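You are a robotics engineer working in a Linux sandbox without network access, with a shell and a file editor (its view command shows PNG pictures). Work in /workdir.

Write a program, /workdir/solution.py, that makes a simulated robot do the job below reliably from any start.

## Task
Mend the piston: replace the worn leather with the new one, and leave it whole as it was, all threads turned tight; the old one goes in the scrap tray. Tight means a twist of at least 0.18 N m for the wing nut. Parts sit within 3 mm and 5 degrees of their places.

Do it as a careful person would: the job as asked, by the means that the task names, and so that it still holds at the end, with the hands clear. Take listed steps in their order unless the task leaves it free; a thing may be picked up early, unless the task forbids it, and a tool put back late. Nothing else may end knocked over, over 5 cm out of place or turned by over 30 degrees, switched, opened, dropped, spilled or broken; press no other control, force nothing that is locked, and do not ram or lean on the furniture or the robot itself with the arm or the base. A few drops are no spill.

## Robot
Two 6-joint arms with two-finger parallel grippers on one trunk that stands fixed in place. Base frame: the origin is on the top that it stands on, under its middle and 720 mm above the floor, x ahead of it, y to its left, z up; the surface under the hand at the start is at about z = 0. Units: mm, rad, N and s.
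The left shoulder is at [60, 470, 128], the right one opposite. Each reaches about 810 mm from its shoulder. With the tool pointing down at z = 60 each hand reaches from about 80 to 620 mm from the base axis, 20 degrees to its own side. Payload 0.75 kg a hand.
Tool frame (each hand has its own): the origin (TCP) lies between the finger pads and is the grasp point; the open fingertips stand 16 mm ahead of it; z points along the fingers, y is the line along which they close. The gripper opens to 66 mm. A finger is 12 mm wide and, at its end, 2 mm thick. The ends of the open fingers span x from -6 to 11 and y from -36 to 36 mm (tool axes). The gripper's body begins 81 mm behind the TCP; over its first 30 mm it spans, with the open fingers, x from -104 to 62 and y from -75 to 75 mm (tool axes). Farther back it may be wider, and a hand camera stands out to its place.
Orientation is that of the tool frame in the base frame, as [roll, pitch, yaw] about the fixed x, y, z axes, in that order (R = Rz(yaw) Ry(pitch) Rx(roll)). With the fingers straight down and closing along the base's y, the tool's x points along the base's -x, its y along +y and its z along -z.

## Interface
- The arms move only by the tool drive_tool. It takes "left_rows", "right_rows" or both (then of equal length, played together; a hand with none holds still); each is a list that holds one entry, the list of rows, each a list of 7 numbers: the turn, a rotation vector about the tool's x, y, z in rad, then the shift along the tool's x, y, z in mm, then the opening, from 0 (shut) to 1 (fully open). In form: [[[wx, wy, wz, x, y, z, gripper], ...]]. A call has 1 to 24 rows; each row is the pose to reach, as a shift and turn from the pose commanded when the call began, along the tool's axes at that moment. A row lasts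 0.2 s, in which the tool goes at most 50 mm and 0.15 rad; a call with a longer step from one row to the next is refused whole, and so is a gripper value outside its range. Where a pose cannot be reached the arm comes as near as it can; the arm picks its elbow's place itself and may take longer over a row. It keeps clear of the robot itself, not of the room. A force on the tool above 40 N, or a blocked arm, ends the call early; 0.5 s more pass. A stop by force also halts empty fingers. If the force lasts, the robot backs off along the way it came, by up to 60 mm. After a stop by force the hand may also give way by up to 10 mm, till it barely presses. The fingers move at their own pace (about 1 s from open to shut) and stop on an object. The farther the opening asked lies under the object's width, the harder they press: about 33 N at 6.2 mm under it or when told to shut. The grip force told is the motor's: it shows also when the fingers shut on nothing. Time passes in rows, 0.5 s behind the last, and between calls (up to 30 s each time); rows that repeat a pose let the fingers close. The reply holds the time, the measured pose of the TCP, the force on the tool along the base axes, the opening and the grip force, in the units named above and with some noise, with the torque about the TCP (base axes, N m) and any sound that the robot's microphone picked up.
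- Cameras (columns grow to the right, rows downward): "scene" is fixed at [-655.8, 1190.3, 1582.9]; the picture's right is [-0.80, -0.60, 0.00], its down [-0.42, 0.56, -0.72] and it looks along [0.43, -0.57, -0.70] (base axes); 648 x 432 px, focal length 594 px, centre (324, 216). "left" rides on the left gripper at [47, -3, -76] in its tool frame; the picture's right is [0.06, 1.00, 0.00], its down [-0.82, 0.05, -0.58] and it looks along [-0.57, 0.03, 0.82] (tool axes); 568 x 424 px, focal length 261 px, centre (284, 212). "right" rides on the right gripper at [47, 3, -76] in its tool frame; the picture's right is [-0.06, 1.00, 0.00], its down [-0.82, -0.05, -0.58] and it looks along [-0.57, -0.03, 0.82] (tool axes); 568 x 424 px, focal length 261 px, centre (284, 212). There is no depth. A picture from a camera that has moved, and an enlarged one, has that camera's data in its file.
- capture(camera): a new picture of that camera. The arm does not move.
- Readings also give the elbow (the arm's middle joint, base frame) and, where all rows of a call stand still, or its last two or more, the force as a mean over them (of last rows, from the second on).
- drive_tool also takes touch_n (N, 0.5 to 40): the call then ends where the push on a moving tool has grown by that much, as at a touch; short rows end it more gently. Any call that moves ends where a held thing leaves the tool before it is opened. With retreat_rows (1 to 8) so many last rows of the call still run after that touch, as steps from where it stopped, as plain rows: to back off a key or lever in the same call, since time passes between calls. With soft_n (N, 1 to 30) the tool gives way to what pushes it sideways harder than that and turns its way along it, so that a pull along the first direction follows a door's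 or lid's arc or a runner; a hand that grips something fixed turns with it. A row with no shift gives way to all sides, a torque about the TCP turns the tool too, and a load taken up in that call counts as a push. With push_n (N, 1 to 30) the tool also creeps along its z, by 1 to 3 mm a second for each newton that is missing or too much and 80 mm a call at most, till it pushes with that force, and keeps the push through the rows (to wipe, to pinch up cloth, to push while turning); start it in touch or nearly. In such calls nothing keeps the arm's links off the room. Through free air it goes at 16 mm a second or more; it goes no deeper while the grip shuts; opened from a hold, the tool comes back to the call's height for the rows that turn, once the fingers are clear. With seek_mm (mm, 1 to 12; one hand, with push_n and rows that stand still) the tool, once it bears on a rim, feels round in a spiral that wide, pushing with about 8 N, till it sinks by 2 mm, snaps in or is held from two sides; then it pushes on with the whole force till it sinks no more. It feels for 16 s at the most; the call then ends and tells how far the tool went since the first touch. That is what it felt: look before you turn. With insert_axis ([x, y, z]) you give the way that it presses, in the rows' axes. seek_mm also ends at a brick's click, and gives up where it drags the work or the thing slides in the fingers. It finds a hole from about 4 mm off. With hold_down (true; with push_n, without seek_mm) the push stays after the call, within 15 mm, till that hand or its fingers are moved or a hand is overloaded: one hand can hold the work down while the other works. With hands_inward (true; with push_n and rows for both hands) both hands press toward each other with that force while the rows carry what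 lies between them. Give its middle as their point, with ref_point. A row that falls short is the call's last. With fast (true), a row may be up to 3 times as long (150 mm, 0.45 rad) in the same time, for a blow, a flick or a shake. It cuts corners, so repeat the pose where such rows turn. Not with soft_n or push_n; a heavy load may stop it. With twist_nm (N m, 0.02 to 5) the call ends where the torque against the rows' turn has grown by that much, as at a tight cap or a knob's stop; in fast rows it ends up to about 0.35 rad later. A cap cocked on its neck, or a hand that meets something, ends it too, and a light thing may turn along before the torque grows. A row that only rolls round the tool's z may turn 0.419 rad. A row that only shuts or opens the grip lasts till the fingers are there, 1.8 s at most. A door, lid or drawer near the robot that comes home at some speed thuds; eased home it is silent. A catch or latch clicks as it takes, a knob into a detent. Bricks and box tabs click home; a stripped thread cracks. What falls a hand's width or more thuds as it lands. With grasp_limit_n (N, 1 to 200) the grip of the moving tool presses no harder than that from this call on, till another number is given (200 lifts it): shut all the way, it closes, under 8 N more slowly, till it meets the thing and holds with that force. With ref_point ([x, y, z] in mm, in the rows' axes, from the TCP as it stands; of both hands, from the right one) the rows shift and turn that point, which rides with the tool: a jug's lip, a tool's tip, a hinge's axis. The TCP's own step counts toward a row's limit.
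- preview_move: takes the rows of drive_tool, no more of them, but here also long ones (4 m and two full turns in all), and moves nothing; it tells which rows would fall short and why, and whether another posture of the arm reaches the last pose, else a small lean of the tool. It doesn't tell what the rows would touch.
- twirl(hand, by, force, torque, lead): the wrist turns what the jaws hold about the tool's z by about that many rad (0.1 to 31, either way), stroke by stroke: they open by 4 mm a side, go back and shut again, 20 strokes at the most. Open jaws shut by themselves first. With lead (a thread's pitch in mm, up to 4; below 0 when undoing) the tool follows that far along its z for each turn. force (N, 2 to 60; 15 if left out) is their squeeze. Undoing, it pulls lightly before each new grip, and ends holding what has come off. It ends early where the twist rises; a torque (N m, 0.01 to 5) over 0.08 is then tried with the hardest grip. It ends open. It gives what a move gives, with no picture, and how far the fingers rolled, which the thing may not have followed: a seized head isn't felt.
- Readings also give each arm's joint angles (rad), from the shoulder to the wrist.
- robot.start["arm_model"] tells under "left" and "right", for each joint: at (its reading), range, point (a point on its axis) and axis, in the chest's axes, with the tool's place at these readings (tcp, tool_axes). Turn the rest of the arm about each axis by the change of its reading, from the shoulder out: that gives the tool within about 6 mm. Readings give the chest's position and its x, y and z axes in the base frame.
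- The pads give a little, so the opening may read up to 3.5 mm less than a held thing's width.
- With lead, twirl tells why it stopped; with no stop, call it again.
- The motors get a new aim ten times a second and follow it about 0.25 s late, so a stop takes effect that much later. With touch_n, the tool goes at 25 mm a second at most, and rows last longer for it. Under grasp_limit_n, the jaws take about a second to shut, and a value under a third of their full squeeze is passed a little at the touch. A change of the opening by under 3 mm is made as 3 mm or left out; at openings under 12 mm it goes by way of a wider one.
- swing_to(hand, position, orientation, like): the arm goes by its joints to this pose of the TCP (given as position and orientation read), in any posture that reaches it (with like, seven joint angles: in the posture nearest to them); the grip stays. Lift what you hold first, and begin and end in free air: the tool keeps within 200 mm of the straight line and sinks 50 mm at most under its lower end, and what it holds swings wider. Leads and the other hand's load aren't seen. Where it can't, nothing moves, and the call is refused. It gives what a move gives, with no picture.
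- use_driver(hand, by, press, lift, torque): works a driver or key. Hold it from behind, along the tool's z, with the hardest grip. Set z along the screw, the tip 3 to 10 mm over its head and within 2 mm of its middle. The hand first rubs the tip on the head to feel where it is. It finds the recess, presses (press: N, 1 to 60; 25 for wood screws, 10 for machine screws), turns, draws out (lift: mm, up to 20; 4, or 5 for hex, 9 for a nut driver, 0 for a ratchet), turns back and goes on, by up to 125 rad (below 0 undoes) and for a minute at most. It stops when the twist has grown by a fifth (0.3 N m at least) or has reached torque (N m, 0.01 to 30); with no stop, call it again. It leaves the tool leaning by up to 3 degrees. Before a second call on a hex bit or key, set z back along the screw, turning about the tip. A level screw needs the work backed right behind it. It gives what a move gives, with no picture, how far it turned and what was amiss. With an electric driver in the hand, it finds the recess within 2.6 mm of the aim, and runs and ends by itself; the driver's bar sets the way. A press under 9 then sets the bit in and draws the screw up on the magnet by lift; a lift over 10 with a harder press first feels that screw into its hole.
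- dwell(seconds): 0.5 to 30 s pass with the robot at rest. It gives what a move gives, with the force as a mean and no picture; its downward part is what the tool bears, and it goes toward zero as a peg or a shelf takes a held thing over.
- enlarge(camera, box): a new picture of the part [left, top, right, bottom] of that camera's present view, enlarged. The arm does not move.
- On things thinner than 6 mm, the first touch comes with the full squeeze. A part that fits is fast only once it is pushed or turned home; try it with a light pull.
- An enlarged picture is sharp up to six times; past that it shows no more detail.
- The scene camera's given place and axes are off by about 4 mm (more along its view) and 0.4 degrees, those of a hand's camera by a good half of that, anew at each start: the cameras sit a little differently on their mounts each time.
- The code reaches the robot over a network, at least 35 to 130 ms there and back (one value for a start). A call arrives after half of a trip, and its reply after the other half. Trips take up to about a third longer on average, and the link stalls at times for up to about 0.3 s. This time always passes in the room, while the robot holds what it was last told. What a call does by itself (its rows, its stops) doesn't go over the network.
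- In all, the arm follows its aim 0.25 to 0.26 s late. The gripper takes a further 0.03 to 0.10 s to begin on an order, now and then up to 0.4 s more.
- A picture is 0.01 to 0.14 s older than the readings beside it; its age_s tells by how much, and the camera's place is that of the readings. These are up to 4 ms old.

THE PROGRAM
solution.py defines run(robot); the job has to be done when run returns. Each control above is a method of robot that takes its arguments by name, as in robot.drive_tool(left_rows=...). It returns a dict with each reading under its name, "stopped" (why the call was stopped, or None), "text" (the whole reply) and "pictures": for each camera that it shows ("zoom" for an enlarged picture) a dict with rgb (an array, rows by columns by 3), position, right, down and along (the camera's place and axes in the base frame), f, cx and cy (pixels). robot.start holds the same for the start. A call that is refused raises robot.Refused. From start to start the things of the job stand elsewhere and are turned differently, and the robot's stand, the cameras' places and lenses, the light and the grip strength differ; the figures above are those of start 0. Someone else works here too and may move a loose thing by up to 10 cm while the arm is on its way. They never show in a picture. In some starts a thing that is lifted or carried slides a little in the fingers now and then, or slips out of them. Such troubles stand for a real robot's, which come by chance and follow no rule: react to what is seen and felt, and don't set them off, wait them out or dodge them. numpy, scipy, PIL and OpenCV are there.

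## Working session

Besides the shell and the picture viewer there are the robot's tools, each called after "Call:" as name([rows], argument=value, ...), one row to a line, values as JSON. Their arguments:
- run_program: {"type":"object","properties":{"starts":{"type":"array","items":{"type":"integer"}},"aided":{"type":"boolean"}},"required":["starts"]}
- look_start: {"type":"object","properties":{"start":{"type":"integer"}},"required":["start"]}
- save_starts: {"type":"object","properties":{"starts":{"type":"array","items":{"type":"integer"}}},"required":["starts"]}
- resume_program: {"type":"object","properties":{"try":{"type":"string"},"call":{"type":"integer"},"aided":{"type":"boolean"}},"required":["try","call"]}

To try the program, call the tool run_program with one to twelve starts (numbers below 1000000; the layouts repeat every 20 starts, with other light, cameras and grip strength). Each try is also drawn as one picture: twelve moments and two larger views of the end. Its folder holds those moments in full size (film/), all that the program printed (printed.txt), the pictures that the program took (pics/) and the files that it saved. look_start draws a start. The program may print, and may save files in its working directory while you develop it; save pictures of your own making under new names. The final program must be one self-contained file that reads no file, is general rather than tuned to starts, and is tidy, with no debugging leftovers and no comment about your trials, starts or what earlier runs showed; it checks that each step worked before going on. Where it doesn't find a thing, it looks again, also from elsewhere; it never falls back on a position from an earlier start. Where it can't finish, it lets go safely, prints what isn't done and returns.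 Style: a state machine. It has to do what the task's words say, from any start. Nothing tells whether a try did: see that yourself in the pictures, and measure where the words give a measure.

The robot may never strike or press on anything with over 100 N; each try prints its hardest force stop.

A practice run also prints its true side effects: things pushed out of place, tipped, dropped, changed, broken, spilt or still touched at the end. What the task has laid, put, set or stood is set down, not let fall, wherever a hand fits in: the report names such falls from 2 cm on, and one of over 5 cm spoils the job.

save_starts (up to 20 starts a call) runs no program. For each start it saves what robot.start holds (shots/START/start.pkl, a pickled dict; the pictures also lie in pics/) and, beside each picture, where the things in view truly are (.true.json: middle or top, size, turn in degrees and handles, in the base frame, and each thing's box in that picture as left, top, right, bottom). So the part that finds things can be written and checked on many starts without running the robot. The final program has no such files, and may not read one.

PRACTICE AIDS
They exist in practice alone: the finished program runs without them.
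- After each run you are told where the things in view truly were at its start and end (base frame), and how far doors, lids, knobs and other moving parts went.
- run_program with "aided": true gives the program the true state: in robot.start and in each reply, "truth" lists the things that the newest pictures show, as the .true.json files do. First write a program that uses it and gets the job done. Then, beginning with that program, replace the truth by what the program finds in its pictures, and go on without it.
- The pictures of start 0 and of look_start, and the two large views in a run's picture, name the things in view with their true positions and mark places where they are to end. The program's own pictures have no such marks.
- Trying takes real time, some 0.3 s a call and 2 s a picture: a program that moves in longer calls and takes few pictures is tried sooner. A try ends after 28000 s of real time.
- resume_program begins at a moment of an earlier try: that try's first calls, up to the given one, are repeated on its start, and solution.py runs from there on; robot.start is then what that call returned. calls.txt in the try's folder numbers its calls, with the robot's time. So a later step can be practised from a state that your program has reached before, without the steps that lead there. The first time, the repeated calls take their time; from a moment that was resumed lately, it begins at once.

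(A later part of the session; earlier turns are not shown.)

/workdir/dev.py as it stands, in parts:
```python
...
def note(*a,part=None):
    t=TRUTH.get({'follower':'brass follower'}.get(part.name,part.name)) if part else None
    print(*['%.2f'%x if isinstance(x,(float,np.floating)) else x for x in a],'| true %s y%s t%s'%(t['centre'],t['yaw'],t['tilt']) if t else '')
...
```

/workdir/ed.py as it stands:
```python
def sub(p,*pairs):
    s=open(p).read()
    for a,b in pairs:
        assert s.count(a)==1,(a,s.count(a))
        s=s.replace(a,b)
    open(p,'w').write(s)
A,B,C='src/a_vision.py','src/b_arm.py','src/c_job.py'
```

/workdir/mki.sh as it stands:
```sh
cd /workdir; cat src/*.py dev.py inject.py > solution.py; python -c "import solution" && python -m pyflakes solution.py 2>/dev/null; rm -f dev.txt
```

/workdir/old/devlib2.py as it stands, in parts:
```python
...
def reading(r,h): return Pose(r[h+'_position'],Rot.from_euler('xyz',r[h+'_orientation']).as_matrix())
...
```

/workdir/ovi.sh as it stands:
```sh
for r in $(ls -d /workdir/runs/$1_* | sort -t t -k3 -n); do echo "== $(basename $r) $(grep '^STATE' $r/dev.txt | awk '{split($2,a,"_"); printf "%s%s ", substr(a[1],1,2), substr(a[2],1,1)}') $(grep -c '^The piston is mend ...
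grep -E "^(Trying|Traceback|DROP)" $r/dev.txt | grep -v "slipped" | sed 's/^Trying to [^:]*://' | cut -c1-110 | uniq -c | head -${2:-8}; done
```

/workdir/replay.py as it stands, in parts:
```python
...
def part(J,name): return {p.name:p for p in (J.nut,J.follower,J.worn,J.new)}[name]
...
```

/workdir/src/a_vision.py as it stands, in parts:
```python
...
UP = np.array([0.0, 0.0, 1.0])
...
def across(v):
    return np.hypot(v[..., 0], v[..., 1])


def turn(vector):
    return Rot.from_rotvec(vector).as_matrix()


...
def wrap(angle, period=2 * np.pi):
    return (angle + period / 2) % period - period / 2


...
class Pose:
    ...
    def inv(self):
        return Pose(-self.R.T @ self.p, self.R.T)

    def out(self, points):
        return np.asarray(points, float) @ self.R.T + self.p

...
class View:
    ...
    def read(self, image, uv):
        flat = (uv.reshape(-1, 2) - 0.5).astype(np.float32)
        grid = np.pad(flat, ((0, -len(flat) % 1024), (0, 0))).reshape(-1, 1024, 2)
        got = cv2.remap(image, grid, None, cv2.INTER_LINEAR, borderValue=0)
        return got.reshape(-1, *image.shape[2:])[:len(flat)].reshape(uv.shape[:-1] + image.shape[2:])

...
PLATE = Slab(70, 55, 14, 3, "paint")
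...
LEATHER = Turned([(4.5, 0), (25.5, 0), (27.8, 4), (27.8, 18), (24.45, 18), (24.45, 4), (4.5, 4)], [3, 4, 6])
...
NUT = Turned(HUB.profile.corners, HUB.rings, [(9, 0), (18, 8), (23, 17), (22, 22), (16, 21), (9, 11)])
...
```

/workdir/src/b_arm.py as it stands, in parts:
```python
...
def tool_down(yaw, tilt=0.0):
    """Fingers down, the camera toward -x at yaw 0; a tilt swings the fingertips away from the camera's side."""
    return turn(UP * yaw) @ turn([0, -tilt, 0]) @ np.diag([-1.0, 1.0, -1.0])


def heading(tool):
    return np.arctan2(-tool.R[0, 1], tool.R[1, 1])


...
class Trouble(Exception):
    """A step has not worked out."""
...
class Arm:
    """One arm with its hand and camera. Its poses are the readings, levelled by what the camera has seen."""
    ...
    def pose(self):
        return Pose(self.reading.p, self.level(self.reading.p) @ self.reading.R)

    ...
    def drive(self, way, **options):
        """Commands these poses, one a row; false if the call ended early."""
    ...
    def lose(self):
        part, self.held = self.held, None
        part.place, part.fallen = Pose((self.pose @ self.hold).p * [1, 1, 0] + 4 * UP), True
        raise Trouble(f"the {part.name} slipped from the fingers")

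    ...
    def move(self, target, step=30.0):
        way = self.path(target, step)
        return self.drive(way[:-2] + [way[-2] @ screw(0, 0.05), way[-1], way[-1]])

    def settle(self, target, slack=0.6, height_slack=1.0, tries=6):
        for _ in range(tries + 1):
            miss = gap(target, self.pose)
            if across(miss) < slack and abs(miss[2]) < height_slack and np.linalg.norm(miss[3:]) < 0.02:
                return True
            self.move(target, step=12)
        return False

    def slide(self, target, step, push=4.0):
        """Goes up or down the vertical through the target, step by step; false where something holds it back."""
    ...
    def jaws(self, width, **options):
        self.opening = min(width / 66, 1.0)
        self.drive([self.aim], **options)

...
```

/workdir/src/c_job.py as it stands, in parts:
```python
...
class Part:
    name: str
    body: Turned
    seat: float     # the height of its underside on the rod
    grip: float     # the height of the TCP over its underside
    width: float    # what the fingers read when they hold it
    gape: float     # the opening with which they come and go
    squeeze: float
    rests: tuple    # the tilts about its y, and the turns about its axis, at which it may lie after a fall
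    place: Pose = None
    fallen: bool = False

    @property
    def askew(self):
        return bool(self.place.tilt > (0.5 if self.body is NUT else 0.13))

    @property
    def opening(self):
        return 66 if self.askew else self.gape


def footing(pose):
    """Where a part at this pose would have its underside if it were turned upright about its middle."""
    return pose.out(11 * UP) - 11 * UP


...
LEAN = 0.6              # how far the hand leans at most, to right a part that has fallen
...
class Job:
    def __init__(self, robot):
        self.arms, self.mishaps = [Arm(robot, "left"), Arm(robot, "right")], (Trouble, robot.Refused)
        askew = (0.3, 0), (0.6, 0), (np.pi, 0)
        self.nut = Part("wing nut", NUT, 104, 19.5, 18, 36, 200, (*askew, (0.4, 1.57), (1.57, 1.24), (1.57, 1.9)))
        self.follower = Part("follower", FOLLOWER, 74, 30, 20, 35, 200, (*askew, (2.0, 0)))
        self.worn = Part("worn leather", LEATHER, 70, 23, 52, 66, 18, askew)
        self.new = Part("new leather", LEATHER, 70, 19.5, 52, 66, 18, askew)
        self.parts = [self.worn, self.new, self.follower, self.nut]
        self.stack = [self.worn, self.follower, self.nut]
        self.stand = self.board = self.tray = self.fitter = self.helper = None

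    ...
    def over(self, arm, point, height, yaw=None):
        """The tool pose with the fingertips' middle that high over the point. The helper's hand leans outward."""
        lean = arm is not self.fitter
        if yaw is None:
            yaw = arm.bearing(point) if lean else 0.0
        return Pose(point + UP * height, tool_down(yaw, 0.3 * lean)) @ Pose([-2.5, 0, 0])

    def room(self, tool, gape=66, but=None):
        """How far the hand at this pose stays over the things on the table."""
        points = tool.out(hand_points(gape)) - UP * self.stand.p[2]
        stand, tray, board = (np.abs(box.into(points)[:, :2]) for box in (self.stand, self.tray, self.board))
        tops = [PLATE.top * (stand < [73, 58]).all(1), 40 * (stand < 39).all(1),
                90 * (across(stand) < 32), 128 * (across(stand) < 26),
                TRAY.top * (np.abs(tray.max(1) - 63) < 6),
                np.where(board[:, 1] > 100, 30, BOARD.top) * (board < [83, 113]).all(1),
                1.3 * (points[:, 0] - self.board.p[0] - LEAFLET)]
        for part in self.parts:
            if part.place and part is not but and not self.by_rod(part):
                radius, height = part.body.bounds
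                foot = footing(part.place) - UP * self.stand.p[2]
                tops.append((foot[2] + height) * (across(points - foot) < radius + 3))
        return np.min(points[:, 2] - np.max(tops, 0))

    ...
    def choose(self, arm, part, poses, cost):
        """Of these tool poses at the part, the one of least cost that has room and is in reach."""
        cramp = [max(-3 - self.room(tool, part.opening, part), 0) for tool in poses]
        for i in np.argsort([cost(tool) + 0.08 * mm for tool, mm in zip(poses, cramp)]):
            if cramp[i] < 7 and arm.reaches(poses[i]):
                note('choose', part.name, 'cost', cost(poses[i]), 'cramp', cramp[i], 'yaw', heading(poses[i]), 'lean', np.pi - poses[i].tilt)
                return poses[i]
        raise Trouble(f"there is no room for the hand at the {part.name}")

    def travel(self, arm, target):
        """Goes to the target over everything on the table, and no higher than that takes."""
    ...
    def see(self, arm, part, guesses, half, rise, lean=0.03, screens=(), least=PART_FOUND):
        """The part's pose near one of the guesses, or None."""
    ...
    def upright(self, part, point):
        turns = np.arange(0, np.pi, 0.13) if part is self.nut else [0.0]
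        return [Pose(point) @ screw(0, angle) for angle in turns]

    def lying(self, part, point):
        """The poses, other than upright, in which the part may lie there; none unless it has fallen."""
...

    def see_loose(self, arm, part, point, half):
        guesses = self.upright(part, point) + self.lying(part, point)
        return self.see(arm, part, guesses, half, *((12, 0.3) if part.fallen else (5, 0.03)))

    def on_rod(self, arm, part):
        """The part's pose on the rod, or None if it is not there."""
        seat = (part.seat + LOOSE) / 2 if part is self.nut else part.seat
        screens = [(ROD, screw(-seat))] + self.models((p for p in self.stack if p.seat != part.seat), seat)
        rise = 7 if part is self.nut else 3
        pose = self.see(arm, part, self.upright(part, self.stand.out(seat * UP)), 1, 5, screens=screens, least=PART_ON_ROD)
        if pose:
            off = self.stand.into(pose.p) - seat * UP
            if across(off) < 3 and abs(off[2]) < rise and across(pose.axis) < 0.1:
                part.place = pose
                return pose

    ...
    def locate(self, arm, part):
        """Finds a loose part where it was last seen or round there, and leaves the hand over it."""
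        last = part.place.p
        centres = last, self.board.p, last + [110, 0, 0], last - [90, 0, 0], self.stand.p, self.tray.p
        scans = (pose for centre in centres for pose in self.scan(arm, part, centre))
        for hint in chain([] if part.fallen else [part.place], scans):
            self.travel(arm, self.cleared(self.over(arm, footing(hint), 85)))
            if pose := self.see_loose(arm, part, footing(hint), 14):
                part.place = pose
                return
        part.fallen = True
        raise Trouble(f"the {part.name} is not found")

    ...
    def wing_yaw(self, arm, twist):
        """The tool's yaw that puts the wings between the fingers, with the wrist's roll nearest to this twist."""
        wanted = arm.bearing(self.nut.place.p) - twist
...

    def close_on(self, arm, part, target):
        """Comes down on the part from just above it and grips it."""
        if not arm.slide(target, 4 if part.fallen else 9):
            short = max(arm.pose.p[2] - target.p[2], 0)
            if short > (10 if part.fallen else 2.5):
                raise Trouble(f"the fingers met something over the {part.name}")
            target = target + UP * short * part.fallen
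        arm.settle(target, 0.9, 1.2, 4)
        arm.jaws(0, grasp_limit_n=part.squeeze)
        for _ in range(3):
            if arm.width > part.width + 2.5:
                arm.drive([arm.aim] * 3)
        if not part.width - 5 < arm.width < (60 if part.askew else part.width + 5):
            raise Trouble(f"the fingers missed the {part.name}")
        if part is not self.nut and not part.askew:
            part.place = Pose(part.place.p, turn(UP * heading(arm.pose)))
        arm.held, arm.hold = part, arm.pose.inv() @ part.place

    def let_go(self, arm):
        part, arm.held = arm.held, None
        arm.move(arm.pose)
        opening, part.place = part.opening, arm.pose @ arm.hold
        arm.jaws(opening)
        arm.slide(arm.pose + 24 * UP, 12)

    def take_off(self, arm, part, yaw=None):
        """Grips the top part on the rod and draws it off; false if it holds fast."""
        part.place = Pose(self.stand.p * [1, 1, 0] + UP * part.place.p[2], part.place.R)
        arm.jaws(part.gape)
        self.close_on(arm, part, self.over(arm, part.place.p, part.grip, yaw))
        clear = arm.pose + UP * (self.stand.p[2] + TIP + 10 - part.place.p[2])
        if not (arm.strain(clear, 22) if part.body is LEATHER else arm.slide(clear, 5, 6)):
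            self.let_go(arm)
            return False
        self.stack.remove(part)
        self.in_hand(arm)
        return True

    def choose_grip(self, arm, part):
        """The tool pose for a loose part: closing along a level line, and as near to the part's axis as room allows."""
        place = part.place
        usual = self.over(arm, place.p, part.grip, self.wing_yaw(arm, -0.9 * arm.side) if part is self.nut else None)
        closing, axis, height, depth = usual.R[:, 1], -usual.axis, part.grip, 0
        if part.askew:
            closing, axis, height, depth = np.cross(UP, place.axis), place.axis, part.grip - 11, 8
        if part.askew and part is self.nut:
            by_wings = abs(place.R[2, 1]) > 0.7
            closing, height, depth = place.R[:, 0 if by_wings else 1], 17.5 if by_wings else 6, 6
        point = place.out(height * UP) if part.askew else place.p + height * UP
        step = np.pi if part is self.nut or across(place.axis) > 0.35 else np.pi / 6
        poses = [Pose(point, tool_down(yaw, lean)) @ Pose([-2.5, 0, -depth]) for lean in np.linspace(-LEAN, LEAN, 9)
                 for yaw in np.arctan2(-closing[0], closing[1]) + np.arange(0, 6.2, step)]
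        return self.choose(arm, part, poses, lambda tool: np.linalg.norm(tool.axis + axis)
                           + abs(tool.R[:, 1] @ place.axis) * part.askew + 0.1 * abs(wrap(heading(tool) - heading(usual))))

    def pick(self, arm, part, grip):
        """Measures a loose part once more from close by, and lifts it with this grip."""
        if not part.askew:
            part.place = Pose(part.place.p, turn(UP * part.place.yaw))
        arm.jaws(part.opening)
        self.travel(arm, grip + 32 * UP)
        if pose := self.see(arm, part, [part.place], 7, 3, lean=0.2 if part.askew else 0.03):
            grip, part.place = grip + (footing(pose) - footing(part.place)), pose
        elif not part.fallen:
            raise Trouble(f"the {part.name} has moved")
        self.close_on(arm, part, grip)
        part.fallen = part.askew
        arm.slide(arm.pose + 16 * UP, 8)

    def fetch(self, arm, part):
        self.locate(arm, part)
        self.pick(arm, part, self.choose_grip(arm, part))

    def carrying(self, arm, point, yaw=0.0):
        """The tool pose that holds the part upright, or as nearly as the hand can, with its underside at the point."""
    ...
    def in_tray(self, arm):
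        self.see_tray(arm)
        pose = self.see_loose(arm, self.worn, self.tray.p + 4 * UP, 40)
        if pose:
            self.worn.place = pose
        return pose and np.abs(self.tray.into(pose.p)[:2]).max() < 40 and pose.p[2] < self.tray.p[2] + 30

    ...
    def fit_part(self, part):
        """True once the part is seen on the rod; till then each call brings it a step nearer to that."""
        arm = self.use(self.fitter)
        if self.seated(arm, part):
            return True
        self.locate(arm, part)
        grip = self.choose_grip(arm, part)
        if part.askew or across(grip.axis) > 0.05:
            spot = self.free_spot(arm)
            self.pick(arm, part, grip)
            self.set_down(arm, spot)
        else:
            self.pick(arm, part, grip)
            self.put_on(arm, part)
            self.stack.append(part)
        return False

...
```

```bash
cd /workdir && cat > e4.py <<'E'
from ed import *
s=open(C).read()
def cut(a,b,new):
    global s
    i=s.index(a); j=s.index(b,i); s=s[:i]+new+s[j:]
cut("    @property\n    def opening(","def footing(",'''    def plain(self, tool):
        """Whether a hand at this pose takes the part standing, by its round body."""
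        return not self.askew and (self.body is not NUT or bool(abs(tool.R[:, 1] @ self.place.R[:, 0]) < 0.7))

    def opening(self, tool):
        return self.gape if self.plain(tool) else 66


''')
cut("    def see_loose(","    def on_rod(",'''    def see_loose(self, arm, part, hint, half):
        guesses = self.upright(part, footing(hint))
        if part.fallen:
            return self.see(arm, part, guesses + [hint] + self.lying(part, footing(hint)), half, 16, lean=0.3)
        return self.see(arm, part, guesses, half, 5)

''')
cut("    def close_on(","    def take_off(",'''    def close_on(self, arm, part, target):
        """Comes down on the part from just above it and grips it."""
        plain = part.plain(target)
        if not arm.slide(target, 9 if plain else 4):
            short = max(arm.pose.p[2] - target.p[2], 0)
            if short > (2.5 if plain else 10):
                raise Trouble(f"the fingers met something over the {part.name}")
            target = target if plain else target + UP * short
        arm.settle(target, 0.9, 1.2, 4)
        arm.jaws(0, grasp_limit_n=part.squeeze)
        for _ in range(3):
            if arm.width > part.width + 2.5:
                arm.drive([arm.aim] * 3)
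        if not part.width - 5 < arm.width < (part.width + 5 if plain else 60):
            raise Trouble(f"the fingers missed the {part.name}")
        if plain and part is not self.nut:
            part.place = Pose(part.place.p, turn(UP * heading(arm.pose)))
        arm.held, arm.hold, part.fallen = part, arm.pose.inv() @ part.place, not plain

    def let_go(self, arm):
        part, arm.held = arm.held, None
        arm.move(arm.pose)
        part.place = arm.pose @ arm.hold
        arm.jaws(66 if part.fallen else part.gape)
        arm.slide(arm.pose + 24 * UP, 12)

''')
cut("    def choose_grip(","    def fetch(",'''    def choose_grip(self, arm, part):
        """The tool pose for a loose part: closing along a level line, and as near to the part's axis as room allows."""
        def grips(closing, point, depth, step=np.pi):
            return [Pose(point, tool_down(yaw, lean)) @ Pose([-2.5, 0, -depth]) for lean in np.linspace(-LEAN, LEAN, 9)
                    for yaw in np.arctan2(-closing[0], closing[1]) + np.arange(0, 6.2, step)]

        def cost(tool):
            return (np.linalg.norm(tool.axis + axis) + 2 * abs(tool.R[:, 1] @ place.axis) + 0.7 * (not part.plain(tool))
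                    + 0.1 * abs(wrap(heading(tool) - heading(usual))))

        if not part.askew:
            part.place = Pose(footing(part.place), turn(UP * part.place.yaw))
        place = part.place
        usual = self.over(arm, place.p, part.grip, self.wing_yaw(arm, -0.9 * arm.side) if part is self.nut else None)
        axis = place.axis if part.askew else -usual.axis
        if part is self.nut:
            poses = (grips(place.R[:, 1], place.out(6 * UP), 6 if part.askew else part.grip - 6) * (abs(place.R[2, 1]) < 0.7)
                     + grips(place.R[:, 0], place.out(17.5 * UP), 8) * (abs(place.R[2, 0]) < 0.5))
        elif part.askew:
            poses = grips(np.cross(UP, axis), place.out((part.grip - 11) * UP), 8, np.pi if across(axis) > 0.35 else np.pi / 6)
        else:
            poses = grips(usual.R[:, 1], place.out(part.grip * UP), 0, np.pi / 6)
        return self.choose(arm, part, poses, cost)

    def pick(self, arm, part, grip):
        """Measures a loose part once more from close by, and lifts it with this grip."""
        arm.jaws(part.opening(grip))
        self.travel(arm, grip + 32 * UP)
        if pose := self.see(arm, part, [part.place], 7, 3, lean=0.2 if part.askew else 0.03):
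            grip, part.place = grip + (footing(pose) - footing(part.place)), pose
        elif not part.fallen:
            raise Trouble(f"the {part.name} has moved")
        self.close_on(arm, part, grip)
        arm.slide(arm.pose + 16 * UP, 8)

''')
open(C,'w').write(s)
sub(C,("""            poses = (grips(place.R[:, 1], place.out(6 * UP), 6 if part.askew else part.grip - 6) * (abs(place.R[2, 1]) < 0.7)
                     + grips(place.R[:, 0], place.out(17.5 * UP), 8) * (abs(place.R[2, 0]) < 0.5))
""","""            by_hub = grips(place.R[:, 1], place.out(6 * UP), 6 if part.askew else part.grip - 6)
            by_wings = grips(place.R[:, 0], place.out(17.5 * UP), 8)
            poses = (by_hub if abs(place.R[2, 1]) < 0.7 else []) + (by_wings if abs(place.R[2, 0]) < 0.5 else [])
"""),
("self.room(tool, part.opening, part)","self.room(tool, part.opening(tool), part)"),
("if pose := self.see_loose(arm, part, footing(hint), 14):","if pose := self.see_loose(arm, part, hint, 14):"),
("self.see_loose(arm, self.worn, self.tray.p + 4 * UP, 40)","self.see_loose(arm, self.worn, self.tray + 4 * UP, 40)"),
("if part.askew or across(grip.axis) > 0.05:","if not part.plain(grip) or across(grip.axis) > 0.05:"),
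("tops = [PLATE.top * (stand","tops = [18 * (stand"),
("""        self.worn = Part("worn leather", LEATHER, 70, 23, 52, 66, 18, askew)
        self.new = Part("new leather", LEATHER, 70, 19.5, 52, 66, 18, askew)
""","""        self.worn = Part("worn leather", LEATHER, 70, 23, 52, 66, 18, (*askew, (1.57, 0), (2.7, 0)))
        self.new = Part("new leather", LEATHER, 70, 19.5, 52, 66, 18, self.worn.rests)
"""),
("        cramp = [max(-3 - self.room(tool, part.opening(tool), part), 0) for tool in poses]\n",
 "        gapes = [min(arm.width + 16, 66) if arm.held else part.opening(tool) for tool in poses]\n        cramp = [max(-3 - self.room(tool, gape, part), 0) for tool, gape in zip(poses, gapes)]\n"),
)
open('inject.py','w').write('''

# dev only: drops at a random height of a lift
DROPS=dict(left=4,rng=None,part=None,fuse=0)
_drive2=Arm.drive
def dropping(s,way,**o):
    D=DROPS
    if D['rng'] is None: D['rng']=np.random.default_rng(int(abs(s.robot.start['left_position'][0])*10)+SEED)
    if not s.held: D['part']=None; return _drive2(s,way,**o)
    if D['part'] is not s.held:
        D['part']=s.held; D['fuse']=s.reading.p[2]+D['rng'].uniform(LOW,HIGH) if D['left'] and D['rng'].random()<CHANCE and not s.held.fallen else 1e9
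    z=np.array([p.p[2] for p in way])+s.reading.p[2]-way[0].p[2]
    if z.max()>=D['fuse']:
        k=int(np.argmax(z>=D['fuse'])); D['left']-=1
        if k: _drive2(s,way[:k]+[way[k-1]+(way[k].p-way[k-1].p)*(D['fuse']-z[k-1])/max(z[k]-z[k-1],1e-3)],**o)
        D['fuse']=1e9; part,s.held=s.held,None
        s.jaws(min(65,s.width+14)); s.held=part; s.aim_known=False
        p=(s.pose@s.hold).p; s.robot.dwell(seconds=1); s.robot.capture(camera='scene'); note('DROP',s.held.name,p,part=s.held)
        s.lose()
    return _drive2(s,way,**o)
Arm.drive=dropping
SEED,CHANCE,LOW,HIGH=1,0.55,22,50
''')
E
python e4.py; sh mki.sh; sed -n '/def choose_grip/,/def pick/p' src/c_job.py | head -5
```

```text
    def choose_grip(self, arm, part):
        """The tool pose for a loose part: closing along a level line, and as near to the part's axis as room allows."""
        def grips(closing, point, depth, step=np.pi):
            return [Pose(point, tool_down(yaw, lean)) @ Pose([-2.5, 0, -depth]) for lean in np.linspace(-LEAN, LEAN, 9)
                    for yaw in np.arctan2(-closing[0], closing[1]) + np.arange(0, 6.2, step)]
```

Call:
run_program(starts=[47,76,77,78,79,80,81,82,83,84], aided=true)

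```text
start 47: the program ran to its end; ended at 1270 s after 1025 calls; force stops 0; side effects: none; picture: runs/029_start47/film.png
truly, at the start (base frame, mm): clamped piston rod middle [200.0, -18.0, 59.0], turned -97.0 degrees; new leather middle [320.0, -190.0, 17.0], turned 149.0 degrees; brass follower middle [200.0, -18.0, 89.0], turned -97.0 degrees; wing nut middle [200.0, -18.0, 115.0], turned -97.0 degrees; worn leather middle [200.0, -18.0, 79.0], turned -97.0 degrees; plunger scrap top [242.0, 155.0, 4.0], turned -91.0 degrees; spares board middle [274.0, -200.0, 15.0], turned -87.0 degrees; scrap tray middle [242.0, 155.0, 14.0], turned -91.0 degrees; piston leaflet middle [530.0, -3.0, 133.0], turned -82.0 degrees
truly, at the end (base frame, mm): clamped piston rod middle [200.0, -18.0, 59.0], turned -97.0 degrees; new leather middle [200.0, -17.0, 79.0], turned 147.0 degrees; brass follower middle [199.0, -17.0, 89.0], turned -131.0 degrees; wing nut middle [200.0, -18.0, 115.0], turned 143.0 degrees; worn leather middle [244.0, 150.0, 13.0], turned -96.0 degrees; plunger scrap top [242.0, 155.0, 4.0], turned -91.0 degrees; spares board middle [274.0, -200.0, 15.0], turned -87.0 degrees; scrap tray middle [242.0, 155.0, 14.0], turned -91.0 degrees

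start 76: the program ran to its end; ended at 1393 s after 1133 calls; force stops 0; side effects: none; picture: runs/029_start76/film.png
truly, at the start (base frame, mm): clamped piston rod middle [218.0, -48.0, 59.0], turned -97.0 degrees; new leather middle [306.0, -217.0, 17.0], turned 22.0 degrees; brass follower middle [218.0, -48.0, 89.0], turned -97.0 degrees; wing nut middle [218.0, -48.0, 115.0], turned -97.0 degrees; worn leather middle [218.0, -48.0, 79.0], turned -97.0 degrees; plunger scrap top [240.0, 196.0, 4.0], turned -94.0 degrees; spares board middle [291.0, -225.0, 15.0], turned -92.0 degrees; scrap tray middle [240.0, 196.0, 14.0], turned -94.0 degrees; piston leaflet middle [536.0, 1.0, 133.0], turned -88.0 degrees
truly, at the end (base frame, mm): clamped piston rod middle [216.0, -50.0, 59.0], turned -94.0 degrees; new leather middle [217.0, -49.0, 79.0], turned 22.0 degrees; brass follower middle [215.0, -50.0, 89.0], turned -112.0 degrees; wing nut middle [216.0, -50.0, 115.0], turned 168.0 degrees; worn leather middle [241.0, 196.0, 13.0], turned -73.0 degrees; plunger scrap top [240.0, 196.0, 4.0], turned -94.0 degrees; scrap tray middle [240.0, 196.0, 14.0], turned -94.0 degrees; spares board middle [291.0, -224.0, 15.0], turned -92.0 degrees

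start 77: the program ran to its end; ended at 2299 s after 1353 calls; force stops 0; side effects: none; picture: runs/029_start77/film.png
truly, at the start (base frame, mm): clamped piston rod middle [246.0, -20.0, 59.0], turned -69.0 degrees; new leather middle [219.0, -194.0, 17.0], turned -139.0 degrees; brass follower middle [246.0, -20.0, 89.0], turned -69.0 degrees; wing nut middle [246.0, -20.0, 115.0], turned -69.0 degrees; worn leather middle [246.0, -20.0, 79.0], turned -69.0 degrees; plunger scrap top [149.0, 180.0, 4.0], turned -73.0 degrees; piston leaflet middle [457.0, -33.0, 133.0], turned -89.0 degrees; scrap tray middle [149.0, 180.0, 14.0], turned -73.0 degrees; spares board middle [170.0, -221.0, 15.0], turned -100.0 degrees; white collecting cup middle [515.0, 445.0, 25.0], turned -90.0 degrees
truly, at the end (base frame, mm): clamped piston rod middle [246.0, -20.0, 59.0], turned -69.0 degrees; new leather middle [246.0, -19.0, 79.0], turned -136.0 degrees; brass follower middle [246.0, -19.0, 89.0], turned -65.0 degrees; wing nut middle [200.0, -418.0, 9.0], turned 166.0 degrees; worn leather middle [149.0, 179.0, 13.0], turned -74.0 degrees; plunger scrap top [149.0, 180.0, 4.0], turned -73.0 degrees; spares board middle [170.0, -221.0, 15.0], turned -100.0 degrees; scrap tray middle [149.0, 180.0, 14.0], turned -73.0 degrees; piston leaflet middle [457.0, -33.0, 133.0], turned -89.0 degrees; white collecting cup middle [515.0, 445.0, 25.0], turned -90.0 degrees
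truly, parts that move: mailer right inner wall turns from 90 (shut) to 0 (open) degrees: 0 at the start, 0 to 0 on the way, 0 at the end; mailer right outer wall turns from 90 (shut) to 0 (open) degrees: 0 at the start, 0 to 0 on the way, 0 at the end; mailer left outer wall turns from 90 (shut) to 0 (open) degrees: 0 at the start, 0 to 0 on the way, 0 at the end; mailer left inner wall turns from 90 (shut) to 0 (open) degrees: 0 at the start, 0 to 0 on the way, 0 at the end

start 78: the program ran to its end; ended at 1051 s after 832 calls; force stops 0; side effects: none; picture: runs/029_start78/film.png
truly, at the start (base frame, mm): clamped piston rod middle [188.0, -34.0, 59.0], turned -72.0 degrees; new leather middle [270.0, -186.0, 17.0], turned 91.0 degrees; brass follower middle [188.0, -34.0, 89.0], turned -72.0 degrees; wing nut middle [188.0, -34.0, 115.0], turned -72.0 degrees; worn leather middle [188.0, -34.0, 79.0], turned -72.0 degrees; plunger scrap top [262.0, 158.0, 4.0], turned -127.0 degrees; spares board middle [284.0, -219.0, 15.0], turned -93.0 degrees; scrap tray middle [262.0, 158.0, 14.0], turned -127.0 degrees; piston leaflet middle [554.0, 3.0, 133.0], turned -86.0 degrees
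truly, at the end (base frame, mm): clamped piston rod middle [188.0, -34.0, 59.0], turned -72.0 degrees; new leather middle [189.0, -34.0, 79.0], turned 90.0 degrees; brass follower middle [189.0, -34.0, 89.0], turned -69.0 degrees; wing nut middle [188.0, -34.0, 115.0], turned 139.0 degrees; worn leather middle [260.0, 156.0, 13.0], turned -49.0 degrees; plunger scrap top [262.0, 158.0, 4.0], turned -127.0 degrees; spares board middle [284.0, -219.0, 15.0], turned -93.0 degrees; scrap tray middle [262.0, 158.0, 14.0], turned -127.0 degrees

start 79: the program ran to its end; ended at 1210 s after 1008 calls; force stops 0; side effects: none; picture: runs/029_start79/film.png
truly, at the start (base frame, mm): clamped piston rod middle [278.0, -37.0, 59.0], turned -90.0 degrees; new leather middle [184.0, -184.0, 17.0], turned 26.0 degrees; brass follower middle [279.0, -37.0, 89.0], turned -90.0 degrees; wing nut middle [278.0, -37.0, 115.0], turned -90.0 degrees; worn leather middle [279.0, -37.0, 79.0], turned -90.0 degrees; plunger scrap top [162.0, 184.0, 4.0], turned -75.0 degrees; piston leaflet middle [454.0, -18.0, 133.0], turned -91.0 degrees; spares board middle [179.0, -224.0, 15.0], turned -99.0 degrees; scrap tray middle [162.0, 184.0, 14.0], turned -75.0 degrees
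truly, at the end (base frame, mm): clamped piston rod middle [279.0, -35.0, 59.0], turned -91.0 degrees; new leather middle [279.0, -35.0, 79.0], turned 25.0 degrees; brass follower middle [278.0, -35.0, 89.0], turned -95.0 degrees; wing nut middle [279.0, -35.0, 115.0], turned 118.0 degrees; worn leather middle [168.0, 182.0, 13.0], turned -101.0 degrees; plunger scrap top [162.0, 184.0, 4.0], turned -75.0 degrees; spares board middle [179.0, -224.0, 15.0], turned -99.0 degrees; scrap tray middle [162.0, 184.0, 14.0], turned -75.0 degrees; piston leaflet middle [454.0, -18.0, 133.0], turned -91.0 degrees
truly, parts that move: mailer right inner wall turns from 90 (shut) to 0 (open) degrees: 0 at the start, 0 to 0 on the way, 0 at the end; mailer right outer wall turns from 90 (shut) to 0 (open) degrees: 0 at the start, 0 to 0 on the way, 0 at the end

start 80: the program ran to its end; ended at 1137 s after 929 calls; force stops 0; side effects: none; picture: runs/029_start80/film.png
truly, at the start (base frame, mm): clamped piston rod middle [274.0, -16.0, 59.0], turned -143.0 degrees; new leather middle [290.0, -202.0, 17.0], turned 136.0 degrees; brass follower middle [274.0, -16.0, 89.0], turned -143.0 degrees; wing nut middle [274.0, -16.0, 115.0], turned -143.0 degrees; worn leather middle [274.0, -16.0, 79.0], turned -143.0 degrees; plunger scrap top [262.0, 168.0, 4.0], turned -96.0 degrees; spares board middle [255.0, -243.0, 15.0], turned -70.0 degrees; scrap tray middle [262.0, 168.0, 14.0], turned -96.0 degrees; piston leaflet middle [533.0, 4.0, 133.0], turned -96.0 degrees
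truly, at the end (base frame, mm): clamped piston rod middle [274.0, -16.0, 59.0], turned -143.0 degrees; new leather middle [274.0, -16.0, 79.0], turned 136.0 degrees; brass follower middle [273.0, -16.0, 89.0], turned -156.0 degrees; wing nut middle [274.0, -16.0, 115.0], turned 166.0 degrees; worn leather middle [267.0, 168.0, 13.0], turned -133.0 degrees; plunger scrap top [262.0, 168.0, 4.0], turned -96.0 degrees; spares board middle [255.0, -243.0, 15.0], turned -70.0 degrees; scrap tray middle [262.0, 168.0, 14.0], turned -96.0 degrees

start 81: the program ran to its end; ended at 1178 s after 840 calls; force stops 0; side effects: none; picture: runs/029_start81/film.png
truly, at the start (base frame, mm): clamped piston rod middle [225.0, -10.0, 59.0], turned -100.0 degrees; new leather middle [275.0, -207.0, 17.0], turned -74.0 degrees; brass follower middle [225.0, -10.0, 89.0], turned -100.0 degrees; wing nut middle [225.0, -10.0, 115.0], turned -100.0 degrees; worn leather middle [225.0, -10.0, 79.0], turned -100.0 degrees; plunger scrap top [254.0, 171.0, 4.0], turned -108.0 degrees; spares board middle [289.0, -213.0, 15.0], turned -101.0 degrees; piston leaflet middle [533.0, -7.0, 133.0], turned -88.0 degrees; scrap tray middle [254.0, 171.0, 14.0], turned -108.0 degrees
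truly, at the end (base frame, mm): clamped piston rod middle [225.0, -10.0, 59.0], turned -100.0 degrees; new leather middle [226.0, -9.0, 79.0], turned -72.0 degrees; brass follower middle [225.0, -10.0, 89.0], turned -110.0 degrees; wing nut middle [225.0, -10.0, 115.0], turned 148.0 degrees; worn leather middle [252.0, 176.0, 13.0], turned -89.0 degrees; plunger scrap top [254.0, 171.0, 4.0], turned -108.0 degrees; scrap tray middle [254.0, 171.0, 14.0], turned -108.0 degrees; spares board middle [289.0, -213.0, 15.0], turned -101.0 degrees
truly, parts that move: mailer right inner wall turns from 90 (shut) to 0 (open) degrees: 0 at the start, 0 to 0 on the way, 0 at the end

start 82: the program ran to its end; ended at 1166 s after 911 calls; force stops 0; side effects: none; picture: runs/029_start82/film.png
truly, at the start (base frame, mm): clamped piston rod middle [247.0, -23.0, 59.0], turned -99.0 degrees; new leather middle [294.0, -185.0, 17.0], turned -105.0 degrees; brass follower middle [247.0, -23.0, 89.0], turned -99.0 degrees; wing nut middle [247.0, -23.0, 115.0], turned -99.0 degrees; worn leather middle [247.0, -23.0, 79.0], turned -99.0 degrees; scrap tray middle [198.0, 179.0, 14.0], turned -92.0 degrees; piston leaflet middle [490.0, -58.0, 133.0], turned -91.0 degrees; spares board middle [253.0, -215.0, 15.0], turned -86.0 degrees
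truly, at the end (base frame, mm): clamped piston rod middle [247.0, -23.0, 59.0], turned -99.0 degrees; new leather middle [247.0, -22.0, 79.0], turned -110.0 degrees; brass follower middle [247.0, -23.0, 89.0], turned -71.0 degrees; wing nut middle [247.0, -23.0, 115.0], turned 71.0 degrees; worn leather middle [201.0, 175.0, 13.0], turned -98.0 degrees; plunger scrap top [198.0, 179.0, 4.0], turned -92.0 degrees; scrap tray middle [198.0, 179.0, 14.0], turned -92.0 degrees; spares board middle [253.0, -215.0, 15.0], turned -86.0 degrees; piston leaflet middle [490.0, -58.0, 133.0], turned -91.0 degrees

start 83: the program ran to its end; ended at 1101 s after 886 calls; force stops 1, the hardest at 40 N; side effects: none; picture: runs/029_start83/film.png
truly, at the start (base frame, mm): clamped piston rod middle [188.0, -29.0, 59.0], turned -61.0 degrees; new leather middle [298.0, -184.0, 17.0], turned 82.0 degrees; brass follower middle [188.0, -29.0, 89.0], turned -61.0 degrees; wing nut middle [188.0, -29.0, 115.0], turned -61.0 degrees; worn leather middle [188.0, -29.0, 79.0], turned -61.0 degrees; plunger scrap top [245.0, 169.0, 4.0], turned -75.0 degrees; spares board middle [301.0, -228.0, 15.0], turned -84.0 degrees; scrap tray middle [245.0, 169.0, 14.0], turned -75.0 degrees; piston leaflet middle [557.0, -22.0, 133.0], turned -93.0 degrees
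truly, at the end (base frame, mm): clamped piston rod middle [188.0, -28.0, 59.0], turned -62.0 degrees; new leather middle [188.0, -27.0, 79.0], turned 78.0 degrees; brass follower middle [188.0, -27.0, 89.0], turned -70.0 degrees; wing nut middle [188.0, -28.0, 115.0], turned 118.0 degrees; worn leather middle [244.0, 166.0, 13.0], turned -45.0 degrees; plunger scrap top [245.0, 169.0, 4.0], turned -75.0 degrees; scrap tray middle [245.0, 169.0, 14.0], turned -75.0 degrees; spares board middle [301.0, -228.0, 15.0], turned -84.0 degrees
truly, parts that move: mailer right inner wall turns from 90 (shut) to 0 (open) degrees: 0 at the start, 0 to 0 on the way, 0 at the end

start 84: the program ran to its end; ended at 1010 s after 758 calls; force stops 0; side effects: none; picture: runs/029_start84/film.png
truly, at the start (base frame, mm): clamped piston rod middle [190.0, -49.0, 59.0], turned -89.0 degrees; new leather middle [268.0, -197.0, 17.0], turned 78.0 degrees; brass follower middle [190.0, -49.0, 89.0], turned -89.0 degrees; wing nut middle [190.0, -49.0, 115.0], turned -89.0 degrees; worn leather middle [190.0, -49.0, 79.0], turned -89.0 degrees; plunger scrap top [284.0, 132.0, 4.0], turned -68.0 degrees; scrap tray middle [284.0, 132.0, 14.0], turned -68.0 degrees; piston leaflet middle [512.0, -32.0, 133.0], turned -90.0 degrees; spares board middle [288.0, -223.0, 15.0], turned -89.0 degrees
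truly, at the end (base frame, mm): clamped piston rod middle [190.0, -49.0, 59.0], turned -89.0 degrees; new leather middle [190.0, -48.0, 79.0], turned 75.0 degrees; brass follower middle [189.0, -49.0, 89.0], turned -91.0 degrees; wing nut middle [190.0, -49.0, 115.0], turned 134.0 degrees; worn leather middle [282.0, 125.0, 13.0], turned -72.0 degrees; plunger scrap top [284.0, 132.0, 4.0], turned -68.0 degrees; spares board middle [288.0, -223.0, 15.0], turned -89.0 degrees; scrap tray middle [284.0, 132.0, 14.0], turned -68.0 degrees
truly, parts that move: mailer right inner wall turns from 90 (shut) to 0 (open) degrees: 0 at the start, 0 to 0 on the way, 0 at the end
```

```bash
cd /workdir && sh ovi.sh 029 9
```

```text
== 029_start47 SU UN PAN PAF SCL SCL SCL SCL SCL SCL SCL FIL FIL FIL FIF FIF FIF FIN FIN SCD TI IN  1
      1 DROP worn leather [203.67 -13.89 101.65] | true [200.0, -17.0, 105.0] y-100.0 t1
      1  the piston is not in sight.
      1 DROP worn leather [203.16 -13.47 110.06] | true [200.0, -17.0, 112.0] y-102.0 t1
      1 DROP worn leather [203.05 -15.11 119.67] | true [200.0, -17.0, 121.0] y-104.0 t1
      1 DROP worn leather [203.32 -13.95  96.11] | true [200.0, -18.0, 101.0] y-107.0 t2
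      1  the new leather has moved.
== 029_start76 SU UN PAN PAF PAF PAF PAF PAF PAF SCL SCL SCL SCL SCL FIL FIL FIF FIF FIN FIN FIN SCD TI IN SCL SCL SCL  0
      1 DROP follower [218.39 -44.54 105.93] | true [218.0, -48.0, 89.0] y-100.0 t0
      1 DROP follower [218.8  -45.59 116.77] | true [218.0, -47.0, 89.0] y-105.0 t0
      1 DROP follower [218.31 -44.82 105.33] | true [218.0, -48.0, 89.0] y-111.0 t0
      1 DROP follower [218.04 -44.69 120.29] | true [218.0, -47.0, 89.0] y-127.0 t0
      1  the wing nut is not seen in the fingers.
== 029_start77 SU UN PAN PAF PAF SCL SCL FIL FIL FIL FIF FIF FIF FIN FIN FIN FIN FIN FIN FIN FIN  0
      1 DROP follower [244.13 -14.46 121.63] | true [246.0, -20.0, 89.0] y-77.0 t0
      1 DROP new leather [ 217.11 -191.64   30.98] | true [219.0, -191.0, 17.0] y-137.0 t0
      1 DROP follower [ 142.   -161.13   54.45] | true [143.0, -164.0, 23.0] y-69.0 t0
      1 DROP wing nut [ 182.94 -262.74   49.48] | true [200.0, -418.0, 9.0] y166.0 t90
      7  the way is barred.
== 029_start78 SU UN PAN PAF PAF PAF PAF SCL SCL FIL FIL FIL FIF FIF FIN FIN SCD TI IN  1
      1 DROP follower [185.28 -20.79 114.65] | true [188.0, -34.0, 89.0] y-71.0 t0
      1 DROP follower [185.1  -22.35 121.44] | true [189.0, -35.0, 89.0] y-74.0 t0
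      1 DROP follower [185.32 -21.07 108.56] | true [188.0, -34.0, 89.0] y-74.0 t0
      1 DROP new leather [ 269.68 -171.98   48.64] | true [273.0, -175.0, 17.0] y89.0 t0
== 029_start79 SU UN PAN PAF SCL SCL SCL SCL SCL SCL FIL FIL FIL FIF FIF FIF FIN FIN SCD TI IN  1
      1 DROP worn leather [283.2  -33.22 113.96] | true [278.0, -38.0, 119.0] y-93.0 t2
      2  the piston is not in sight.
      1 DROP worn leather [284.07 -33.96 123.12] | true [283.0, -43.0, 121.0] y-111.0 t47
      1 DROP new leather [ 191.64 -178.26   57.32] | true [188.0, -174.0, 17.0] y26.0 t0
      1 DROP follower [ 259.3  -206.98   49.25] | true [257.0, -205.0, 23.0] y-94.0 t0
== 029_start80 SU UN PAN PAF PAF SCL SCL SCL SCL SCL FIL FIL FIF FIF FIN FIN SCD TI IN SCL IN  1
      1 DROP follower [273.61 -12.66 126.19] | true [274.0, -16.0, 89.0] y-146.0 t0
      1 DROP worn leather [272.6  -17.5  100.49] | true [273.0, -15.0, 99.0] y-146.0 t1
      1 DROP worn leather [272.71 -17.63  97.  ] | true [273.0, -15.0, 96.0] y-147.0 t1
      1 DROP worn leather [271.55 -16.46 112.68] | true [273.0, -14.0, 110.0] y-147.0 t9
== 029_start81 SU UN PAN PAF SCL SCL SCL FIL FIL FIF FIF FIN FIN FIN SCD TI IN  1
      1 DROP worn leather [227.04  -3.69 108.51] | true [225.0, -10.0, 112.0] y-102.0 t1
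      1 DROP wing nut [ 323.38 -273.01   37.22] | true [318.0, -279.0, 19.0] y153.0 t0
== 029_start82 SU UN PAN PAF PAF SCL SCL SCL SCL FIL FIL FIL FIL FIF FIF FIN FIN SCD TI IN  1
      1 DROP follower [245.4  -17.12 126.9 ] | true [247.0, -23.0, 89.0] y-85.0 t0
      1 DROP worn leather [245.05 -26.02 105.69] | true [246.0, -22.0, 104.0] y-103.0 t1
      1  the piston is not in sight.
      1 DROP new leather [ 292.37 -182.69   45.62] | true [292.0, -189.0, 17.0] y-110.0 t0
      1 DROP new leather [ 291.49 -173.16   59.86] | true [291.0, -178.0, 17.0] y-109.0 t0
== 029_start83 SU UN PAN PAF PAF PAF PAF PAF SCL SCL FIL FIL FIF FIF FIN FIN SCD TI IN  1
      1 DROP follower [184.71 -23.   109.68] | true [188.0, -28.0, 89.0] y-69.0 t0
      1 DROP follower [184.85 -23.56 112.12] | true [188.0, -29.0, 89.0] y-72.0 t0
      1 DROP follower [184.92 -22.68 113.64] | true [188.0, -29.0, 89.0] y-74.0 t0
      1 DROP follower [184.8  -22.92 107.49] | true [188.0, -28.0, 89.0] y-74.0 t0
== 029_start84 SU UN PAN PAF SCL SCL FIL FIL FIF FIF FIF FIN FIN FIN SCD TI IN  1
      1 DROP follower [ 309.99 -267.39   31.82] | true [310.0, -268.0, 23.0] y-90.0 t0
      1 DROP wing nut [ 218.03 -209.31   55.64] | true [217.0, -209.0, 19.0] y-179.0 t0
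```

```bash
cd /workdir && echo == 83 && grep -nE "^  #" runs/029_start83/dev.txt | grep -iE "force|stopped|blocked" | cut -c1-330 | head -3; n=$(grep -nE "^  #" runs/029_start83/dev.txt | grep -iE "force|stopped|blocked" | head -1 | cut -d: -f1); sed -n "$((n-6)),$((n+3))p" runs/029_start83/dev.txt | cut -c1-170; echo == 76; grep -E "^(STATE|see worn|tray|choose worn|Not done)" runs/029_start76/dev.txt | tail -22 | cut -c1-150; echo == 77; grep -B3 -m1 "way is barred" runs/029_start77/dev.txt | cut -c1-400
```

```text
== 83
758:  #814 roll<stroke<screw_down r t 1007.0 p [187.2 -24.9 122.6] lead [0 0 0 0 0 0] F [-0.4  1.6  1.2] Mz -0.03 q7 2.56 w 27.1 0.2 stops so far: 1, the hardest at 40 N stopped in row 4 (right hand): the force on the tool passed its limit at 40 N (the readings are from after the stop); the commanded pose is now the measured one
  #808 roll<stroke<screw_down r t 992.8 p [184.9 -23.4 126.6] lead [  0 -36  -7   0   1   8] F [ 0.4  0.7 -1. ] Mz 0.03 q7 2.85 w 27.1 0.5
  #809 jaws<stroke<screw_down r t 994.4 p [184.6 -23.  127.1] lead [  0 -36  -4  -1  -1   1] F [-0.  -1.1 -2.2] Mz -0.03 q7 2.86 w 66.0 0.1
stroke True | true [188.0, -28.0, 115.0] y-43.0 t0
  #810 roll<stroke<screw_down r t 997.2 p [184.  -22.2 128. ] lead [ -3 -34  -4   2   2 -15] F [ 0.5  3.3 -0.8] Mz 0.02 q7 -1.20 w 66.0 0.1
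  #811 settle<stroke<screw_down r t 998.4 p [184.8 -22.9 123.2] lead [ -2  -7 -10  -1  -1  -4] F [-1.6 -5.6 -1. ] Mz -0.03 q7 -1.21 w 66.0 0.1
  #812 jaws<stroke<screw_down r t 999.8 p [185.2 -22.7 123.3] lead [ -2  -7 -11   0   1  -4] F [-1.4 -5.1 -0.6] Mz -0.01 q7 -1.21 w 27.0 0.0
  #814 roll<stroke<screw_down r t 1007.0 p [187.2 -24.9 122.6] lead [0 0 0 0 0 0] F [-0.4  1.6  1.2] Mz -0.03 q7 2.56 w 27.1 0.2 stops so far: 1, the hardest at 40 N stop
  #815 jaws<stroke<screw_down r t 1008.3 p [187.1 -25.3 122.8] lead [ 0  0  1 -1 -3  9] F [-0.8 -2.3 -1. ] Mz 0.0 q7 2.55 w 66.0 0.1 stops so far: 1, the hardest at 40 N
stroke False | true [188.0, -28.0, 115.0] y155.0 t0
STATE TIGHTEN 
== 76
see worn leather 0.94 0.97 [240.76 199.85   2.82] [ 0.24 -0.46] tool [20.95 -1.04 80.67] | true [240.0, 196.0, 13.0] y-73.0 t0
choose worn leather cost 0.00 cramp 0 yaw -0.98 lean 0.30 
see worn leather 0.87 0.95 [241.1  200.02   2.98] [ 0.27 -0.67] tool [16.29  2.64 53.23] | true [240.0, 196.0, 13.0] y-73.0 t0
tray 1.64 [240. 202.   0.] 
choose worn leather cost 0.00 cramp 0 yaw -0.98 lean 0.30 
STATE SCRAP_LEATHER 
tray 1.78 [240. 202.   0.] 
see worn leather 0.91 0.60 [233.17 204.97   9.11] [-1.52  1.61] tool [ 11.9   68.78 182.6 ] | true [238.0, 195.0, 13.0] y-73.0 t0
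see worn leather 0.94 0.97 [238.44 198.82   2.72] [ 0.28 -0.4 ] tool [29.63 -0.44 80.82] | true [238.0, 195.0, 13.0] y-73.0 t0
choose worn leather cost 0.00 cramp 0 yaw -0.99 lean 0.30 
see worn leather 0.89 0.95 [238.97 199.34   2.96] [ 0.26 -0.65] tool [22.93  2.85 53.81] | true [238.0, 195.0, 13.0] y-73.0 t0
tray 1.66 [242. 202.   0.] 
choose worn leather cost 0.00 cramp 0 yaw -0.97 lean 0.31 
STATE SCRAP_LEATHER 
tray 1.79 [240. 202.   0.] 
see worn leather 0.90 0.58 [237.37 204.74   8.44] [-1.9   0.91] tool [  7.25  71.22 183.17] | true [242.0, 195.0, 13.0] y-72.0 t0
see worn leather 0.94 0.97 [242.66 198.63   2.83] [ 0.24 -0.48] tool [24.99  3.87 79.32] | true [242.0, 195.0, 13.0] y-72.0 t0
choose worn leather cost 0.00 cramp 0 yaw -0.98 lean 0.30 
see worn leather 0.89 0.95 [243.49 198.91   2.82] [ 0.22 -0.6 ] tool [15.78  0.83 51.57] | true [242.0, 195.0, 13.0] y-72.0 t0
tray 1.67 [242. 202.   0.] 
choose worn leather cost 0.00 cramp 0 yaw -0.97 lean 0.31 
Not done: put the worn leather in the scrap tray; fit the new leather; fit the follower; set the wing nut on the rod; screw the wing nut down; tighten
== 77
  #734 travel<locate<fit_part r t 1015.3 p [130.   17.7 288.8] lead [0 0 0 0 0 0] F [-0.3  0.3 -0.7] Mz -0.03 q7 1.44 w 66.0 0.1 right hand out of reach, approached as far as the arm can: row 2 (row 2: the arm is stretched; short by 19.0 mm and 0.052 rad)
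  #736 travel<locate<fit_part r t 1018.6 p [139.2  62.9 109.3] lead [-5 -8  4  1 -9 -5] F [0.5 2.1 2.1] Mz 0.0 q7 1.44 w 66.0 0.0
  #737 travel<locate<fit_part r t 1020.1 p [153.  111.2  90.9] lead [0 0 0 0 0 0] F [-1.5 -6.7 -0.2] Mz -0.01 q7 1.44 w 66.0 0.1 right hand out of reach, approached as far as the arm can: row 4 (row 4: the arm is stretched; short by 12.0 mm and 0.017 rad)
Trying to set the wing nut on the rod: the way is barred.
```

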